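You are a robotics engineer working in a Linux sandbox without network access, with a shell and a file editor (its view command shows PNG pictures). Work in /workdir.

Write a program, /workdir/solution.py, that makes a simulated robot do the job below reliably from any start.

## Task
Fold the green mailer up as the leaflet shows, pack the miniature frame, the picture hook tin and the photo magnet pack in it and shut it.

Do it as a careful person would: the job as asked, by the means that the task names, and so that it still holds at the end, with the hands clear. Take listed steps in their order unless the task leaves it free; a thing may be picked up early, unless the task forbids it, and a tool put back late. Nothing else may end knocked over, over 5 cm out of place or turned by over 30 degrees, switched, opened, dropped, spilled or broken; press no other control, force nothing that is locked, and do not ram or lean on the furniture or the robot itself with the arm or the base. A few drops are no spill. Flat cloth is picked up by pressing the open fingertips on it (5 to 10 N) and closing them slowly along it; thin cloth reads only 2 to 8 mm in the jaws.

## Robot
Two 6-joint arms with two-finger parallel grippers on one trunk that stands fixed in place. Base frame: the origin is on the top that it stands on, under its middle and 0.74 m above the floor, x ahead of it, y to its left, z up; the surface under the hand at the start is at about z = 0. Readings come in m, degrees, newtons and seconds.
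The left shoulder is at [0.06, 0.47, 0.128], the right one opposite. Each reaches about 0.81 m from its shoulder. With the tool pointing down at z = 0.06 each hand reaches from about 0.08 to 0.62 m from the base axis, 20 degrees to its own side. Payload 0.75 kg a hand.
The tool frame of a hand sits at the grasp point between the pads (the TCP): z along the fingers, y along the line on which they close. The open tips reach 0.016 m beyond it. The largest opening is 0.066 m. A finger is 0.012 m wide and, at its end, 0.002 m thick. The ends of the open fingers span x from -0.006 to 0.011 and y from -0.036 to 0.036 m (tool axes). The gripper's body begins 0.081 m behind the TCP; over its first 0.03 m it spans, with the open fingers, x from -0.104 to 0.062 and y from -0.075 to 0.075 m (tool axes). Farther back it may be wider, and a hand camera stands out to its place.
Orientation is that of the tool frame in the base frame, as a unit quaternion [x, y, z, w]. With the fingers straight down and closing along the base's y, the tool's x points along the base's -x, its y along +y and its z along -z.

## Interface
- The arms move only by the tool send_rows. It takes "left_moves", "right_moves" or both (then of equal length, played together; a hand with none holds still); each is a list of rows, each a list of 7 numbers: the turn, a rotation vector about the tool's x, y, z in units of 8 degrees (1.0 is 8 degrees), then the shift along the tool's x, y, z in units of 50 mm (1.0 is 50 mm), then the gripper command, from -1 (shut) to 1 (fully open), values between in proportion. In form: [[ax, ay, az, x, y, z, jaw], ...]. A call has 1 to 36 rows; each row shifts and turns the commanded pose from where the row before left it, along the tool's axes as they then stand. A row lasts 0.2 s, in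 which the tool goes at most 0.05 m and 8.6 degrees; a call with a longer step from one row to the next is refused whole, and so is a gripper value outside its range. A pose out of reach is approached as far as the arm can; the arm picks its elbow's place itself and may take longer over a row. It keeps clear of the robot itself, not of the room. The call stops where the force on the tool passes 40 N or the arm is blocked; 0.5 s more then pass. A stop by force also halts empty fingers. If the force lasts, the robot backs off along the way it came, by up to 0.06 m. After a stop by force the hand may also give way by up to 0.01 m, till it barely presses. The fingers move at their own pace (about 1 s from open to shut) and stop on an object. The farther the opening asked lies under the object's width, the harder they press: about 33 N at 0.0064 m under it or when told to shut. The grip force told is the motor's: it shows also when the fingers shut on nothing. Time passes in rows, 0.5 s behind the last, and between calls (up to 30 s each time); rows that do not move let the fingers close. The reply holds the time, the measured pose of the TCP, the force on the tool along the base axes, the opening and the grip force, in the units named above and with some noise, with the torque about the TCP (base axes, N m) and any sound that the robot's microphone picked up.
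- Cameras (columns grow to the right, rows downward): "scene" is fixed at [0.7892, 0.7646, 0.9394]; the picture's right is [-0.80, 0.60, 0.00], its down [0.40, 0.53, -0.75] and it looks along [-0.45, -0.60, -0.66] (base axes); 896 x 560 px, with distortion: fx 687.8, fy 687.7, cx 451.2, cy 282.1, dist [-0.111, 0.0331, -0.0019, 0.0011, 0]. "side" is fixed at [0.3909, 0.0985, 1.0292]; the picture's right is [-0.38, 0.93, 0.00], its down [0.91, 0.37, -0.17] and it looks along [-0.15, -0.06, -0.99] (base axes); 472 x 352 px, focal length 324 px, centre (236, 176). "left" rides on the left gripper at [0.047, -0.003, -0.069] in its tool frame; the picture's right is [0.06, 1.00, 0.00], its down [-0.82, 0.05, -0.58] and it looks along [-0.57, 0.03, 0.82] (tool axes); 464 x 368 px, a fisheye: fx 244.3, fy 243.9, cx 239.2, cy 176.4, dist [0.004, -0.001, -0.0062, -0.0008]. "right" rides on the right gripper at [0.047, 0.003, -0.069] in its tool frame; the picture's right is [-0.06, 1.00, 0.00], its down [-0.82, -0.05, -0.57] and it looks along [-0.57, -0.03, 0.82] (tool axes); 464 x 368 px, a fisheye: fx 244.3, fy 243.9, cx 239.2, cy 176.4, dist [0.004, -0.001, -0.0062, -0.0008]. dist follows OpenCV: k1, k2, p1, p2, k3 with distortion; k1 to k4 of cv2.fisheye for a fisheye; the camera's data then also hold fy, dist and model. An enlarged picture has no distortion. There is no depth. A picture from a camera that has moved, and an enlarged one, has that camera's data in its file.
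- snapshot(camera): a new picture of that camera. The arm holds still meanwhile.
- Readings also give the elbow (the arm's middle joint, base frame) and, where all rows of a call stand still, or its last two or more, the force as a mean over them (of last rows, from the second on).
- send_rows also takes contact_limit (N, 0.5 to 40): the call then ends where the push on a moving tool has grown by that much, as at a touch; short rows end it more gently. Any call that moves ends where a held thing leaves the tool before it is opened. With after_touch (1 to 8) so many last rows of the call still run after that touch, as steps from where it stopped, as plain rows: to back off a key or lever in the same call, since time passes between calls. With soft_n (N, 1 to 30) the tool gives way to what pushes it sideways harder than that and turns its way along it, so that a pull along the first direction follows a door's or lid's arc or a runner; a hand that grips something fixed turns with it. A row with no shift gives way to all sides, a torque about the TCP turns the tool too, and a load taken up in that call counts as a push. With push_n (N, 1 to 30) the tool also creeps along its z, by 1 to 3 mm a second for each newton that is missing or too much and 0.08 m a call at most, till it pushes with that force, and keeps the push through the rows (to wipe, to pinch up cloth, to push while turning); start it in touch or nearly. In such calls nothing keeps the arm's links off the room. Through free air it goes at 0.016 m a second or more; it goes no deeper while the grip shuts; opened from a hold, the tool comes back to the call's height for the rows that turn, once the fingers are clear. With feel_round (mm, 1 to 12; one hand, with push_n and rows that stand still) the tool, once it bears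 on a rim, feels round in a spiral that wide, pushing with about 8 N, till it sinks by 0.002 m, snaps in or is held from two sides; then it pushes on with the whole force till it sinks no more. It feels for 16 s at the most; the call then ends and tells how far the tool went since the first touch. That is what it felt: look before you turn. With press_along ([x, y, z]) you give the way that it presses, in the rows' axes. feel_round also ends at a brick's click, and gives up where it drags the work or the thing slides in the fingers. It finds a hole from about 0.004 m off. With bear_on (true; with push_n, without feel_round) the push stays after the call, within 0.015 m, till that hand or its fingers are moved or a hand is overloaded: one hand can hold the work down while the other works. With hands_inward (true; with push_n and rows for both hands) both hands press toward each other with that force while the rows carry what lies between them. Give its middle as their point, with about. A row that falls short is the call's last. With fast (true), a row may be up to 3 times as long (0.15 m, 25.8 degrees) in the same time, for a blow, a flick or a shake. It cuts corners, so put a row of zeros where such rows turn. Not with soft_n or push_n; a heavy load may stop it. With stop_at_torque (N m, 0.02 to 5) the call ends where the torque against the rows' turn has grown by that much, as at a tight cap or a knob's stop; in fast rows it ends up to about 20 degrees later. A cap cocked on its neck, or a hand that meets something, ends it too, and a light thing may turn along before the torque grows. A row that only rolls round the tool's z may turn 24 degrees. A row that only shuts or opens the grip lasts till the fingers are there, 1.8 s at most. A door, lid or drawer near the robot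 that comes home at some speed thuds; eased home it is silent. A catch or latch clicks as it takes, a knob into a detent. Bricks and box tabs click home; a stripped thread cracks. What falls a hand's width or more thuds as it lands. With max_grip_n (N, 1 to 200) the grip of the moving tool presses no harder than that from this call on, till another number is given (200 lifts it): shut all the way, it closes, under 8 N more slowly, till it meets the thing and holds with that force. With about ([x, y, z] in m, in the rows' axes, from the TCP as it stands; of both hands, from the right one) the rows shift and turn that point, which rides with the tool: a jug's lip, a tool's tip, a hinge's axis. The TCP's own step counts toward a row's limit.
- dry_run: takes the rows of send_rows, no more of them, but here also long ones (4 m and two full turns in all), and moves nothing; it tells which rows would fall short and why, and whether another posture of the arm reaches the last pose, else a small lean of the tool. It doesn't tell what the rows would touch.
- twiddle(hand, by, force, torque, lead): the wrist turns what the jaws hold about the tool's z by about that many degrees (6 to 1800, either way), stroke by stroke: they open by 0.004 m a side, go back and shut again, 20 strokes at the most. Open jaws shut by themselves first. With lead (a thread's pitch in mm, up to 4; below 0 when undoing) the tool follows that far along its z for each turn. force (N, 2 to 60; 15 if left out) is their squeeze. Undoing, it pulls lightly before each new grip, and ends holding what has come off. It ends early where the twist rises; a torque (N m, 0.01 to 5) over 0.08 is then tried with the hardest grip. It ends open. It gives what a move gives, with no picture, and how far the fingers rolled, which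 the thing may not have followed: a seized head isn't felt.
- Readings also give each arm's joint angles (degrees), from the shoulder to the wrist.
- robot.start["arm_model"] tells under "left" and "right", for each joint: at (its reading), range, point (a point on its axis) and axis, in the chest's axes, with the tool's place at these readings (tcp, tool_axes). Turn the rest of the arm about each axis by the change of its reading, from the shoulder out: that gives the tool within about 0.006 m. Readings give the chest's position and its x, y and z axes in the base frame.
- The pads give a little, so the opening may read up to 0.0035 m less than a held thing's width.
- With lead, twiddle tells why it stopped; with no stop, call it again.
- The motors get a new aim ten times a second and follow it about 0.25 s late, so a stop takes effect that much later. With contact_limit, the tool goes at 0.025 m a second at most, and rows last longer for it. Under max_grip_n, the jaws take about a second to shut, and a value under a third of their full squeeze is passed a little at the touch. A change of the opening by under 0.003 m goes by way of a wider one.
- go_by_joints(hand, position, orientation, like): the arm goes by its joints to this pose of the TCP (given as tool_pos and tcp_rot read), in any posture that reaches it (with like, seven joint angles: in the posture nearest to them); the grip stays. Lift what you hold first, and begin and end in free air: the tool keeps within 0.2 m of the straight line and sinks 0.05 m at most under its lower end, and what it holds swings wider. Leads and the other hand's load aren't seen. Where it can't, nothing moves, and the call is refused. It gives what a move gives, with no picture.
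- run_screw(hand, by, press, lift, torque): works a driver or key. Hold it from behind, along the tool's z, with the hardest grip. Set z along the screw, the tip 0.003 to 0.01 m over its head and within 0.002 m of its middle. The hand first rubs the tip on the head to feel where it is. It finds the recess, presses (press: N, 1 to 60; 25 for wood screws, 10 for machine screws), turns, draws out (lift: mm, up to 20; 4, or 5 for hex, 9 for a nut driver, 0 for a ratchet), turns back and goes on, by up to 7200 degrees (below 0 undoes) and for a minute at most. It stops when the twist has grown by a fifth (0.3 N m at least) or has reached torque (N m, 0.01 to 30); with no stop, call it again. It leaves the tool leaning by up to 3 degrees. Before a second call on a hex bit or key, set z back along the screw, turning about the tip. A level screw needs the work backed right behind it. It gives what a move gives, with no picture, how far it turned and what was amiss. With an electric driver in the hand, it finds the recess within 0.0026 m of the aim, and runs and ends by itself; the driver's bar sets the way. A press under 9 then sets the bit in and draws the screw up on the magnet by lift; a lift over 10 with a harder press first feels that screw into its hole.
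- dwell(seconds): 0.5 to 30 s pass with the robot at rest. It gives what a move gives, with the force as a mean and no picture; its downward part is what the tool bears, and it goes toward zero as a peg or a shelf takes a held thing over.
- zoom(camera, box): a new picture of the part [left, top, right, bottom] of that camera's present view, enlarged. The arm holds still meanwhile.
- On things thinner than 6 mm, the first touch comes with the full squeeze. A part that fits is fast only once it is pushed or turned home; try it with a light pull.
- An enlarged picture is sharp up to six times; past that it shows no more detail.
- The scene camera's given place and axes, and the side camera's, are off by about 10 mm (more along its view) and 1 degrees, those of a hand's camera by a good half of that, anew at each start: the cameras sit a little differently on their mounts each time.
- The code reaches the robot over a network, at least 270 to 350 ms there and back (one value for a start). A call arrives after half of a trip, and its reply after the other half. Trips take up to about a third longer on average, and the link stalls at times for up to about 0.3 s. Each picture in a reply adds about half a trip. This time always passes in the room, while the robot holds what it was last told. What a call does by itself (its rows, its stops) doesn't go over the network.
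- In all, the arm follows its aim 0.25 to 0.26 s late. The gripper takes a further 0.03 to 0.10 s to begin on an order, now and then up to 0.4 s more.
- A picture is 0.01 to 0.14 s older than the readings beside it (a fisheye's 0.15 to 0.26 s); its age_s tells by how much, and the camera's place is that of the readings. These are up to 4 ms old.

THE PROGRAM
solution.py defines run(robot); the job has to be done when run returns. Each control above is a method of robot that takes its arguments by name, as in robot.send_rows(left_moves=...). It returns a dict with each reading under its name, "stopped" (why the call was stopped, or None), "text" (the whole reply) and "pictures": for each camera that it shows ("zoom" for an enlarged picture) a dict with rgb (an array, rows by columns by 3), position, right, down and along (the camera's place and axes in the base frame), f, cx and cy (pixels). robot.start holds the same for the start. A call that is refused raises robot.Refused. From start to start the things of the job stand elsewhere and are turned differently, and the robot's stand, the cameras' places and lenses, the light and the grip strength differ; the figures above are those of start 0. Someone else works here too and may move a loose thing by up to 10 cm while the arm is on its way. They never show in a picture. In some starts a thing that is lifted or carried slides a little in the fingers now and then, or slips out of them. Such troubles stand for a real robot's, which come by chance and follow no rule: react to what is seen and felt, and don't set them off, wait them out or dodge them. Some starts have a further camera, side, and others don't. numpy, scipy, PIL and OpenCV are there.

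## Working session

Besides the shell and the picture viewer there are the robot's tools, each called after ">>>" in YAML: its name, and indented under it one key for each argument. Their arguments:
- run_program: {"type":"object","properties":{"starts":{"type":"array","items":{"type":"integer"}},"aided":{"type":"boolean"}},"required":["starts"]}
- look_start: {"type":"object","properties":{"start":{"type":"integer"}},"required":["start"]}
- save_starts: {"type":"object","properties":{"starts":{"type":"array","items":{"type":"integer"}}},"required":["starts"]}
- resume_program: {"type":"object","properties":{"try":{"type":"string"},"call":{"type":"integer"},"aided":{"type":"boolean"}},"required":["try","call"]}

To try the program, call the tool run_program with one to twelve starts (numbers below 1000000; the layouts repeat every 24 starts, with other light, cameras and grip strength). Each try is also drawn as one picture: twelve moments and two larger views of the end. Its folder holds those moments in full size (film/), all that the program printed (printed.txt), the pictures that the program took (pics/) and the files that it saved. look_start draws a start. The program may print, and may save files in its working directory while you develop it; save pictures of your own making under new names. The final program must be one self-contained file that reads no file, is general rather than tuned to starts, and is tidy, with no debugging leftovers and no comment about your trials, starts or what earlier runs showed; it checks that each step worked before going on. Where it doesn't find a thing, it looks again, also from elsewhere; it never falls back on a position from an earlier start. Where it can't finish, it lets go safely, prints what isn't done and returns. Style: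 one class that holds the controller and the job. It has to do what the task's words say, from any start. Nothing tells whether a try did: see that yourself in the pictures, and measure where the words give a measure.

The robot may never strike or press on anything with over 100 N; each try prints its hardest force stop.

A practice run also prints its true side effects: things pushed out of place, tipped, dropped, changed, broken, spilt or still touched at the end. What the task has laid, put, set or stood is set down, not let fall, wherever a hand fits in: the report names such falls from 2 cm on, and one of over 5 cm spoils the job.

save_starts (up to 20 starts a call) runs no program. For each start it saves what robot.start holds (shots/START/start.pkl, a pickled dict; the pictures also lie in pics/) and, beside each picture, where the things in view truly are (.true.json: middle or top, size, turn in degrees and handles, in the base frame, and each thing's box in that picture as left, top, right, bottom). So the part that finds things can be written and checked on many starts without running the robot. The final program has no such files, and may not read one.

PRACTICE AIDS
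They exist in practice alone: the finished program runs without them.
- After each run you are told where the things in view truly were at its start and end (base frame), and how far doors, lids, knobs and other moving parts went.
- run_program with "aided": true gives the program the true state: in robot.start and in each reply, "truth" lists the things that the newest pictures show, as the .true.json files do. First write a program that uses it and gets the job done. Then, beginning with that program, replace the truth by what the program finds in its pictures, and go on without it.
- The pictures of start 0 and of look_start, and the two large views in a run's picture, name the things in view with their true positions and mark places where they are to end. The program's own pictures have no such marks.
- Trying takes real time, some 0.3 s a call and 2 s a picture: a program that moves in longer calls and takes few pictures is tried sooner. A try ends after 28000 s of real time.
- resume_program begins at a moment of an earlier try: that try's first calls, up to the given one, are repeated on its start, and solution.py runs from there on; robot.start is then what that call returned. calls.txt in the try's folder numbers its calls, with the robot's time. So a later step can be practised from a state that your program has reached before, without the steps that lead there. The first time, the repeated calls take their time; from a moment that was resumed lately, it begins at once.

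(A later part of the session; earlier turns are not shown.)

```bash
cd /workdir; nproc; ls runs | tail -20
```

```text
2
063_start2
064_start2
065_start2
066_start2
067_start2
068_start2
069_start10
069_start16
069_start2
069_start4
069_start5
069_start7
070_start0
070_start10
070_start14
070_start16
070_start2
070_start4
070_start5
070_start7
```

```bash
cd /workdir && for s in 2 4 10 16 14 0 5; do echo "--- $s"; awk '/^== 5/,0' runs/070_start$s/log.txt | grep -v '^ cal' | cut -c1-190 | head -32; done
```

```text
--- 2
== 5 the left ears
 m207 hold_for:1166 R[14,-59,141] e[-1,1,1] F[7,7,2] w0 
 m208 press_down:846 R[8,-48,60] e[2,-2,0] F[0,0,4] w0 
 m209 press_down:847 R[6,-47,13] e[0,-1,-1] F[1,0,3] w0 
 m210 press_down:848 R[5,-49,6] e[-1,-3,1] F[-1,-1,22] w0 
L213 fold_ears:1188 sl 395/12/112 err [ 4.5 -2.6 -0.6] sd 0.4 slack [0.9]  
 m214 fold_ear:1145 L[78,184,43] e[3,4,3] F[-4,4,3] w66 
 m215 fold_ear:1147 L[72,149,31] e[-3,-1,-1] F[-5,4,3] w66 
 m216 fold_ear:1148 L[20,128,30] e[4,3,0] F[7,-6,-5] w40 fe+=22
 m217 fold_ear:1149 L[48,160,34] e[1,2,0] F[5,-6,-5] w66 fe+=5
 m218 fold_ear:1150 L[111,156,36] e[0,-1,2] F[-6,4,2] w66 
 m219 fold_ear:1151 L[54,63,43] e[-1,0,-1] F[-4,7,3] w66 F=82 fe+=130
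 m220 fold_ear:1154 L[51,62,41] e[-2,-1,-3] F[6,-11,0] w6 F=92 fe+=172
 m221 fold_ear:1156 L[45,179,57] e[-1,-1,-3] F[5,-6,-5] w65 fe+=90 box[273,-112,2]
L223 fold_ear:1158 sl 380/12/116 err [ 4.4 -2.6 -0.7] sd 0.4 slack [0.8] F:93(92) fe+:95(90) 
 m224 fold_ear:1145 L[-74,182,42] e[3,2,2] F[0,3,4] w65 
 m225 fold_ear:1147 L[-77,151,32] e[0,1,0] F[-1,4,4] w65 
 m226 fold_ear:1148 L[-25,121,29] e[-7,-4,-1] F[-7,6,4] w40 B=96 be+=21
 m227 fold_ear:1149 L[-48,157,31] e[1,-1,-3] F[3,-4,-6] w66 be+=4
 m228 fold_ear:1150 L[-113,160,34] e[0,3,0] F[2,-5,-7] w66 
 m229 fold_ear:1151 L[-65,58,45] e[-8,-5,1] F[-3,5,4] w66 be+=14 box[294,-125,-7]
 m230 fold_ear:1154 L[-55,59,45] e[-1,-4,1] F[-3,5,3] w5 be+=5
 m231 fold_ear:1156 L[-47,177,60] e[0,-3,0] F[3,-6,-7] w66 box[295,-124,-8]
L233 fold_ear:1158 sl 405/22/144 err [ 5.  -2.2 -0.3] sd 0.4 slack [1.3] B:97(96) be+:4(5) 
 m234 fold_ear:1145 L[-72,179,41] e[1,-1,1] F[-4,3,3] w66 
 m235 fold_ear:1147 L[-75,151,33] e[-1,1,1] F[-4,3,3] w66 
 m236 fold_ear:1148 L[-25,120,30] e[-10,-5,0] F[-8,7,6] w41 be+=20
 m237 fold_ear:1149 L[-45,157,34] e[0,-1,0] F[6,-3,-6] w66 be+=5
 m238 fold_ear:1150 L[-111,158,33] e[-2,1,-1] F[5,-4,-8] w66 
 m239 fold_ear:1151 L[-27,86,33] e[25,23,-11] F[-9,28,3] w66 B=94 box[321,-146,-28]
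 m240 fold_ear:1154 L[-22,88,32] e[31,25,-12] F[-3,18,-3] w5 B=92 be+=8 box[310,-142,-21]
  STOP fold_ear:1156 stopped in row 2 (right hand): the force on the tool passed its limit at 40 N (the readings are from after the
--- 4
== 5 the left ears
 m259 hold_for:1166 R[15,-58,139] e[0,2,-1] F[6,5,1] w0 
 m260 press_down:846 R[6,-48,60] e[0,-2,0] F[1,1,3] w0 
 m261 press_down:847 R[7,-46,14] e[1,0,0] F[0,1,3] w0 
 m262 press_down:848 R[7,-49,5] e[1,-3,0] F[-4,-4,22] w0 
L265 fold_ears:1188 sl 318/7/102 err [-5.3  0.4 -0.5] sd 0.5 slack [1.3]  
 m266 fold_ear:1145 L[74,182,43] e[-2,2,3] F[-4,5,4] w66 
 m267 fold_ear:1147 L[75,152,31] e[-1,2,-1] F[-5,6,4] w66 
 m268 fold_ear:1148 L[22,126,29] e[5,1,-1] F[6,-6,-5] w40 fe+=23
 m269 fold_ear:1149 L[50,158,35] e[2,0,1] F[6,-6,-6] w66 fe+=4
 m270 fold_ear:1150 L[115,158,35] e[3,1,1] F[-7,4,3] w66 
 m271 fold_ear:1151 L[52,62,43] e[-4,-1,-1] F[-5,7,2] w66 fe+=125 F=80
 m272 fold_ear:1154 L[51,62,43] e[-2,-1,-1] F[9,-11,-1] w7 fe+=172 F=93 box[283,-120,0]
 m273 fold_ear:1156 L[43,179,59] e[-4,-1,-1] F[7,-6,-5] w66 fe+=91 box[282,-119,1]
L275 fold_ear:1158 sl 322/8/107 err [-5.1  1.  -0. ] sd 0.5 slack [0.9] F:92(92) fe+:89(91) 
 m276 fold_ear:1145 L[-75,181,39] e[3,1,-1] F[-2,4,5] w66 
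 m277 fold_ear:1147 L[-77,151,33] e[1,1,1] F[-3,6,3] w66 
 m278 fold_ear:1148 L[-24,122,27] e[-5,-3,-3] F[-4,5,4] w40 be+=22 B=96
 m279 fold_ear:1149 L[-50,156,31] e[0,-2,-3] F[4,-5,-7] w66 be+=5
 m280 fold_ear:1150 L[-115,160,33] e[-1,3,-1] F[2,-5,-6] w66 
  STOP fold_ear:1151 stopped in row 12 (right hand): the force on the tool passed its limit at 40 N (the readings are from after th
 m281 fold_ear:1151 L[-60,90,27] e[0,0,0] F[3,-6,-6] w66 be+=10 box[304,-131,-8]
 m282 fold_ear:1154 L[-54,65,48] e[-1,2,4] F[-4,6,4] w4 be+=5
 m283 fold_ear:1156 L[-44,183,62] e[3,3,2] F[3,-5,-7] w66 box[305,-131,-9]
L285 fold_ear:1158 sl 340/20/166 err [-5.3 -0.3  0.1] sd 0.4 slack [2.1] B:96(97) be+:5(5) 
 m286 fold_ear:1145 L[-76,177,45] e[-2,-3,5] F[-5,4,4] w66 
 m287 fold_ear:1147 L[-75,151,30] e[-1,1,-2] F[-4,4,3] w66 
 m288 fold_ear:1148 L[-25,123,30] e[-9,-2,0] F[-10,7,5] w40 be+=20
 m289 fold_ear:1149 L[-43,158,33] e[3,0,-1] F[7,-3,-7] w66 be+=5
 m290 fold_ear:1150 L[-113,156,35] e[-3,-1,1] F[5,-4,-8] w66 
 m291 fold_ear:1151 L[-63,60,42] e[-10,-3,-2] F[-4,5,4] w66 B=94 F=92 box[325,-145,-26]
 m292 fold_ear:1154 L[-55,64,41] e[-1,1,-3] F[-4,5,1] w4 
--- 10
== 5 the left ears
 m212 hold_for:1166 R[13,-59,141] e[-2,1,1] F[7,8,1] w0 
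 m213 press_down:846 R[8,-49,60] e[2,-3,0] F[1,1,3] w0 
 m214 press_down:847 R[7,-46,14] e[1,0,0] F[1,1,3] w0 
 m215 press_down:848 R[6,-48,6] e[0,-2,1] F[-3,-3,22] w0 
L218 fold_ears:1188 sl 303/19/28 err [ 0.7 -2.  -0.1] sd 0.6 slack [0.2]  box[279,-117,-2]
 m219 fold_ear:1145 L[77,184,45] e[1,4,5] F[-4,4,2] w66 
 m220 fold_ear:1147 L[74,149,32] e[-2,-1,0] F[-6,5,2] w66 
 m221 fold_ear:1148 L[22,128,27] e[5,3,-3] F[5,-5,-5] w40 F=95 fe+=22
 m222 fold_ear:1149 L[51,159,32] e[3,1,-2] F[5,-6,-6] w66 F=93 fe+=4
 m223 fold_ear:1150 L[112,157,35] e[0,0,1] F[-7,4,3] w66 
 m224 fold_ear:1151 L[56,63,44] e[0,0,0] F[-5,7,3] w66 F=81 fe+=130
 m225 fold_ear:1154 L[52,62,44] e[-1,-1,0] F[8,-11,0] w6 F=92 fe+=172 box[279,-117,-1]
 m226 fold_ear:1156 L[46,180,59] e[0,0,-1] F[5,-6,-5] w66 fe+=93 box[278,-117,0]
L228 fold_ear:1158 sl 295/10/28 err [-0.1 -0.9 -0.7] sd 0.6 slack [0.6] F:91(92) fe+:84(93) 
 m229 fold_ear:1145 L[-73,181,40] e[4,1,0] F[-3,3,3] w66 
 m230 fold_ear:1147 L[-79,151,32] e[-2,1,0] F[-3,4,3] w66 
 m231 fold_ear:1148 L[-23,122,29] e[-5,-3,-1] F[-6,4,5] w40 B=96 be+=23
 m232 fold_ear:1149 L[-48,158,32] e[1,0,-2] F[4,-6,-7] w66 be+=5
 m233 fold_ear:1150 L[-113,158,32] e[0,1,-2] F[3,-5,-6] w66 
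 m234 fold_ear:1151 L[-68,61,46] e[-11,-2,2] F[-5,8,5] w66 be+=27 box[296,-127,-9]
 m235 fold_ear:1154 L[-56,61,48] e[-3,-2,4] F[-4,6,3] w4 B=94 be+=5
 m236 fold_ear:1156 L[-48,179,62] e[-1,-1,2] F[3,-5,-5] w66 B=96 box[298,-127,-10]
L238 fold_ear:1158 sl 394/12/59 err [-0.4 -0.6 -0.6] sd 0.6 slack [1.8] B:96(96) be+:6(5) 
 m239 fold_ear:1145 L[-73,180,41] e[1,0,1] F[-3,2,4] w66 box[298,-126,-10]
 m240 fold_ear:1147 L[-75,149,32] e[-1,-1,0] F[-3,4,3] w66 
 m241 fold_ear:1148 L[-24,121,29] e[-8,-4,-1] F[-10,7,5] w40 be+=21
 m242 fold_ear:1149 L[-46,158,33] e[0,0,-1] F[6,-4,-6] w66 be+=5
 m243 fold_ear:1150 L[-110,159,33] e[0,2,-1] F[5,-3,-6] w66 
 m244 fold_ear:1151 L[-49,66,43] e[4,3,-1] F[-1,6,2] w66 B=80 be+=171 box[317,-141,-25]
 m245 fold_ear:1154 L[-42,68,47] e[12,5,3] F[1,2,2] w8 be-=-28 box[305,-130,-21]
 m246 fold_ear:1156 L[-47,179,60] e[0,-1,0] F[6,-3,-6] w66 be+=96 box[305,-130,-20]
--- 16
== 5 the left ears
 m212 hold_for:1166 R[14,-59,140] e[-1,1,0] F[7,8,1] w0 
 m213 press_down:846 R[8,-48,60] e[2,-2,0] F[1,0,4] w0 
 m214 press_down:847 R[6,-47,14] e[0,-1,0] F[2,2,4] w0 
 m215 press_down:848 R[5,-49,5] e[-1,-3,0] F[-2,-1,20] w0 
L218 fold_ears:1188 sl 322/17/99 err [-3.7 -4.6 -0.3] sd 0.5 slack [1.1]  
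 m219 fold_ear:1145 L[77,184,44] e[1,4,4] F[-5,5,2] w66 
 m220 fold_ear:1147 L[74,149,32] e[-2,-1,0] F[-5,5,2] w66 
 m221 fold_ear:1148 L[22,127,27] e[5,2,-3] F[8,-6,-4] w40 F=94 fe+=24
 m222 fold_ear:1149 L[49,158,30] e[1,0,-4] F[6,-5,-6] w66 fe+=4
 m223 fold_ear:1150 L[111,158,38] e[-1,1,4] F[-6,5,2] w66 
 m224 fold_ear:1151 L[57,62,42] e[1,-1,-2] F[-5,7,3] w66 F=81 fe+=133
 m225 fold_ear:1154 L[54,61,41] e[1,-2,-3] F[7,-11,0] w6 F=90 fe+=172
 m226 fold_ear:1156 L[47,181,58] e[1,1,-2] F[6,-6,-5] w66 F=92 fe+=90 box[278,-114,0]
L228 fold_ear:1158 sl 272/10/88 err [-3.2 -3.7 -0.7] sd 0.5 slack [1.4] F:92(92) fe+:85(90) 
 m229 fold_ear:1145 L[-74,180,41] e[3,0,1] F[-2,4,4] w66 
 m230 fold_ear:1147 L[-79,149,30] e[-1,-1,-2] F[-3,5,3] w66 
 m231 fold_ear:1148 L[-23,123,31] e[-5,-2,1] F[-6,5,3] w40 be+=19 B=97
 m232 fold_ear:1149 L[-50,158,34] e[0,0,0] F[4,-4,-7] w66 be+=2
 m233 fold_ear:1150 L[-114,158,33] e[0,1,-1] F[3,-5,-7] w66 
 m234 fold_ear:1151 L[-68,61,45] e[-10,-2,1] F[-5,7,4] w66 be+=23 box[297,-123,-9]
 m235 fold_ear:1154 L[-53,62,44] e[0,-1,0] F[-2,5,3] w5 be+=5 B=95
 m236 fold_ear:1156 L[-46,179,60] e[1,-1,0] F[3,-5,-6] w66 B=96 box[299,-123,-10]
L238 fold_ear:1158 sl 357/14/124 err [-3.9 -4.7 -1. ] sd 0.5 slack [1.4] B:96(96) be+:5(5) 
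 m239 fold_ear:1145 L[-74,180,40] e[-1,0,0] F[-1,2,2] w66 
 m240 fold_ear:1147 L[-75,150,33] e[-1,0,1] F[-5,3,3] w66 
 m241 fold_ear:1148 L[-24,120,31] e[-9,-5,1] F[-10,6,4] w41 be+=20
 m242 fold_ear:1149 L[-43,157,35] e[3,-1,1] F[6,-5,-6] w66 be+=5
 m243 fold_ear:1150 L[-109,160,32] e[0,3,-2] F[5,-4,-6] w66 
 m244 fold_ear:1151 L[-29,87,30] e[24,24,-14] F[-8,23,2] w66 B=93 box[323,-146,-30]
 m245 fold_ear:1154 L[-56,62,41] e[-2,-1,-3] F[-4,1,-1] w4 B=91 box[317,-145,-27]
 m246 fold_ear:1156 L[-48,178,61] e[-2,-2,1] F[6,-4,-6] w66 lid=-2
--- 14
== 5 the left ears
 m212 hold_for:1166 R[13,-59,139] e[-2,1,-1] F[6,6,0] w0 
 m213 press_down:846 R[6,-50,58] e[0,-4,-2] F[0,1,4] w0 
 m214 press_down:847 R[7,-46,14] e[1,0,0] F[0,0,3] w0 
 m215 press_down:848 R[6,-48,5] e[0,-2,0] F[-2,-1,18] w0 
L218 fold_ears:1188 sl 446/13/79 err [3.6 1.6 0.6] sd 0.3 slack [1.0]  
 m219 fold_ear:1145 L[75,184,42] e[1,4,2] F[-5,5,2] w65 
 m220 fold_ear:1147 L[73,149,33] e[-2,-1,1] F[-6,5,2] w65 
 m221 fold_ear:1148 L[20,128,29] e[4,3,-1] F[7,-7,-5] w40 fe+=24
 m222 fold_ear:1149 L[49,160,34] e[2,2,0] F[5,-6,-6] w66 fe+=5
 m223 fold_ear:1150 L[110,157,37] e[-1,0,3] F[-6,5,3] w66 
 m224 fold_ear:1151 L[55,63,41] e[1,0,-3] F[-6,8,2] w66 fe+=132 F=85 box[273,-118,0]
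 m225 fold_ear:1154 L[52,61,41] e[-2,-2,-3] F[7,-12,0] w6 fe+=172 F=92
 m226 fold_ear:1156 L[46,179,57] e[-1,-1,-3] F[6,-6,-5] w66 fe+=90 box[272,-118,1]
L228 fold_ear:1158 sl 389/32/91 err [ 3.9  1.4 -0.1] sd 0.3 slack [1.1] F:93(92) fe+:89(90) 
 m229 fold_ear:1145 L[-74,181,40] e[2,1,0] F[-2,5,4] w66 
 m230 fold_ear:1147 L[-80,150,31] e[-3,0,-1] F[-2,5,2] w66 
 m231 fold_ear:1148 L[-22,123,30] e[-5,-2,0] F[-5,5,5] w40 be+=20 B=97 box[273,-118,0]
 m232 fold_ear:1149 L[-45,157,36] e[4,-1,2] F[4,-6,-6] w66 be+=3
 m233 fold_ear:1150 L[-113,161,35] e[0,4,1] F[3,-4,-8] w66 
 m234 fold_ear:1151 L[-69,59,40] e[-12,-4,-4] F[-4,9,5] w65 be+=27 box[291,-128,-8]
 m235 fold_ear:1154 L[-57,62,40] e[-3,-1,-4] F[-3,5,2] w3 be+=6 B=94
 m236 fold_ear:1156 L[-47,178,58] e[-1,-2,-2] F[3,-6,-6] w66 B=96 box[294,-129,-11]
L238 fold_ear:1158 sl 397/14/121 err [4.3 2.  0.7] sd 0.3 slack [1.6] B:96(96) be+:4(6) 
 m239 fold_ear:1145 L[-74,179,41] e[0,-1,1] F[-3,2,4] w66 
 m240 fold_ear:1147 L[-78,150,31] e[-4,0,-1] F[-5,5,4] w66 
 m241 fold_ear:1148 L[-25,121,29] e[-9,-4,-1] F[-11,8,6] w41 be+=20
 m242 fold_ear:1149 L[-42,159,35] e[4,1,1] F[7,-4,-6] w66 be+=6
 m243 fold_ear:1150 L[-111,158,32] e[-1,1,-2] F[6,-4,-7] w66 
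 m244 fold_ear:1151 L[-26,89,31] e[27,26,-13] F[-9,28,3] w65 be+=70 B=93 box[317,-150,-30]
 m245 fold_ear:1154 L[-29,82,34] e[24,19,-10] F[-3,11,2] w5 be+=165 B=90 box[303,-143,-21]
 m246 fold_ear:1156 L[-46,179,60] e[1,-1,0] F[7,-5,-6] w66 be+=84 B=80 box[302,-142,-20]
--- 0
== 5 the left ears
 m210 hold_for:1166 R[14,-58,140] e[-1,2,0] F[7,8,2] w0 
 m211 press_down:846 R[11,-49,60] e[5,-3,0] F[1,1,4] w0 
 m212 press_down:847 R[5,-46,13] e[-1,0,-1] F[1,1,4] w0 
 m213 press_down:848 R[4,-48,5] e[-2,-2,0] F[-1,-3,22] w0 
L216 fold_ears:1188 sl 265/11/112 err [ 2.3 -0.8  0.3] sd 0.5 slack [0.6]  box[271,-121,-1]
 m217 fold_ear:1145 L[75,185,45] e[-2,5,5] F[-5,5,2] w66 
 m218 fold_ear:1147 L[75,148,31] e[-2,-2,-1] F[-6,6,3] w66 
 m219 fold_ear:1148 L[25,127,29] e[7,2,-1] F[6,-7,-6] w40 F=94 fe+=18
 m220 fold_ear:1149 L[51,158,32] e[2,0,-2] F[7,-6,-6] w66 F=91 fe+=3
 m221 fold_ear:1150 L[116,156,35] e[3,-1,1] F[-7,6,2] w66 
 m222 fold_ear:1151 L[56,65,44] e[-1,2,0] F[-6,8,1] w66 F=80 fe+=129 box[271,-121,0]
 m223 fold_ear:1154 L[52,65,43] e[-1,2,-1] F[9,-10,-1] w6 F=92 fe+=172 box[270,-121,0]
 m224 fold_ear:1156 L[46,182,59] e[0,2,-1] F[6,-6,-5] w66 fe+=93 box[269,-120,1]
L226 fold_ear:1158 sl 255/13/109 err [ 2.8 -0.2 -0.3] sd 0.5 slack [1.1] F:91(91) fe+:90(93) 
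 m227 fold_ear:1145 L[-76,180,40] e[2,0,0] F[-2,4,4] w66 
 m228 fold_ear:1147 L[-77,151,32] e[0,1,0] F[-2,7,3] w66 
 m229 fold_ear:1148 L[-25,123,30] e[-6,-2,0] F[-5,5,5] w40 B=97 be+=19
 m230 fold_ear:1149 L[-51,157,34] e[-1,-1,0] F[4,-6,-6] w66 be+=2
 m231 fold_ear:1150 L[-114,158,36] e[-1,1,2] F[3,-6,-7] w66 
 m232 fold_ear:1151 L[-64,63,41] e[-7,0,-3] F[-3,6,4] w66 F=90 be+=12 box[289,-132,-9]
 m233 fold_ear:1154 L[-54,64,42] e[-1,1,-2] F[-4,7,4] w4 be+=5
 m234 fold_ear:1156 L[-45,179,57] e[2,-1,-3] F[3,-6,-6] w66 box[289,-131,-10]
L236 fold_ear:1158 sl 346/24/167 err [ 3.1 -0.2  0.4] sd 0.4 slack [1.9] B:95(96) be+:5(5) 
 m237 fold_ear:1145 L[-74,180,43] e[-1,0,3] F[-5,4,3] w66 
 m238 fold_ear:1147 L[-76,150,33] e[-1,0,1] F[-5,5,3] w66 
 m239 fold_ear:1148 L[-24,122,27] e[-9,-3,-3] F[-10,8,5] w40 be+=20
 m240 fold_ear:1149 L[-45,157,32] e[2,-1,-2] F[7,-4,-7] w66 be+=5
 m241 fold_ear:1150 L[-111,159,34] e[-1,2,0] F[6,-3,-7] w66 
 m242 fold_ear:1151 L[-49,67,41] e[4,4,-3] F[-3,6,4] w66 B=80 be+=172 box[308,-146,-25]
 m243 fold_ear:1154 L[-41,68,46] e[12,5,2] F[-1,5,4] w7 B=84 be-=-28 box[295,-136,-19]
 m244 fold_ear:1156 L[-48,179,59] e[-1,-1,-1] F[5,-5,-6] w66 B=80 be+=96
--- 5
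== 5 the left ears
 m210 hold_for:1166 R[14,-58,139] e[-1,2,-1] F[6,7,1] w0 
 m211 press_down:846 R[8,-48,59] e[2,-2,-1] F[1,1,3] w0 
 m212 press_down:847 R[6,-46,14] e[0,0,0] F[2,0,3] w0 
 m213 press_down:848 R[5,-49,5] e[-1,-3,0] F[0,-1,18] w0 
L216 fold_ears:1188 sl 488/8/87 err [ 5.2  1.4 -0.1] sd 0.4 slack [1.1]  box[273,-122,0]
 m217 fold_ear:1145 L[76,185,43] e[0,5,3] F[-4,4,2] w66 
 m218 fold_ear:1147 L[75,148,31] e[-2,-2,-1] F[-4,5,2] w66 
 m219 fold_ear:1148 L[23,127,29] e[5,2,-1] F[7,-6,-6] w40 F=94 fe+=21
 m220 fold_ear:1149 L[52,159,32] e[3,1,-2] F[5,-7,-5] w66 F=92 fe+=4
 m221 fold_ear:1150 L[112,158,34] e[-1,1,0] F[-7,5,2] w66 
 m222 fold_ear:1151 L[56,62,45] e[0,-1,1] F[-6,7,3] w66 F=80 fe+=129
 m223 fold_ear:1154 L[52,62,44] e[-1,-1,0] F[8,-11,-1] w6 F=91 fe+=172 box[272,-121,0]
 m224 fold_ear:1156 L[46,179,61] e[-1,-1,1] F[6,-6,-4] w66 fe+=93 box[272,-121,1]
L226 fold_ear:1158 sl 443/8/94 err [4.7 1.1 0. ] sd 0.4 slack [0.8] F:92(92) fe+:94(93) 
 m227 fold_ear:1145 L[-75,180,38] e[2,0,-2] F[-1,4,4] w66 
 m228 fold_ear:1147 L[-78,150,33] e[-1,0,1] F[-3,5,3] w66 
 m229 fold_ear:1148 L[-22,122,29] e[-4,-3,-1] F[-5,5,4] w40 B=96 be+=24
 m230 fold_ear:1149 L[-49,156,34] e[0,-2,0] F[3,-5,-6] w66 be+=6
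 m231 fold_ear:1150 L[-113,161,34] e[0,4,0] F[1,-5,-6] w66 
 m232 fold_ear:1151 L[-68,60,45] e[-11,-3,1] F[-2,5,3] w66 B=94 box[295,-137,-9]
 m233 fold_ear:1154 L[-55,61,44] e[-1,-2,0] F[-3,5,5] w4 
 m234 fold_ear:1156 L[-46,179,59] e[0,-1,-1] F[2,-5,-5] w66 B=96 box[295,-136,-9]
L236 fold_ear:1158 sl 422/28/108 err [5.4 1.1 0.1] sd 0.4 slack [1.3] B:96(96) be+:4(6) 
 m237 fold_ear:1145 L[-73,178,43] e[0,-2,3] F[-4,4,2] w66 
 m238 fold_ear:1147 L[-76,150,31] e[-2,0,-1] F[-4,4,4] w66 
 m239 fold_ear:1148 L[-22,123,30] e[-7,-2,0] F[-8,6,4] w40 be+=21
 m240 fold_ear:1149 L[-44,158,33] e[2,0,-1] F[6,-4,-6] w66 be+=6
 m241 fold_ear:1150 L[-110,158,34] e[-1,1,0] F[5,-4,-7] w66 
 m242 fold_ear:1151 L[-53,63,43] e[-1,0,-1] F[-4,6,3] w66 B=80 be+=148 box[307,-143,-18]
 m243 fold_ear:1154 L[-47,66,44] e[7,3,0] F[1,0,0] w7 be-=-30 B=86 be+=172 box[299,-135,-15]
 m244 fold_ear:1156 L[-46,181,60] e[0,1,0] F[5,-5,-6] w66 B=83 be+=92
```

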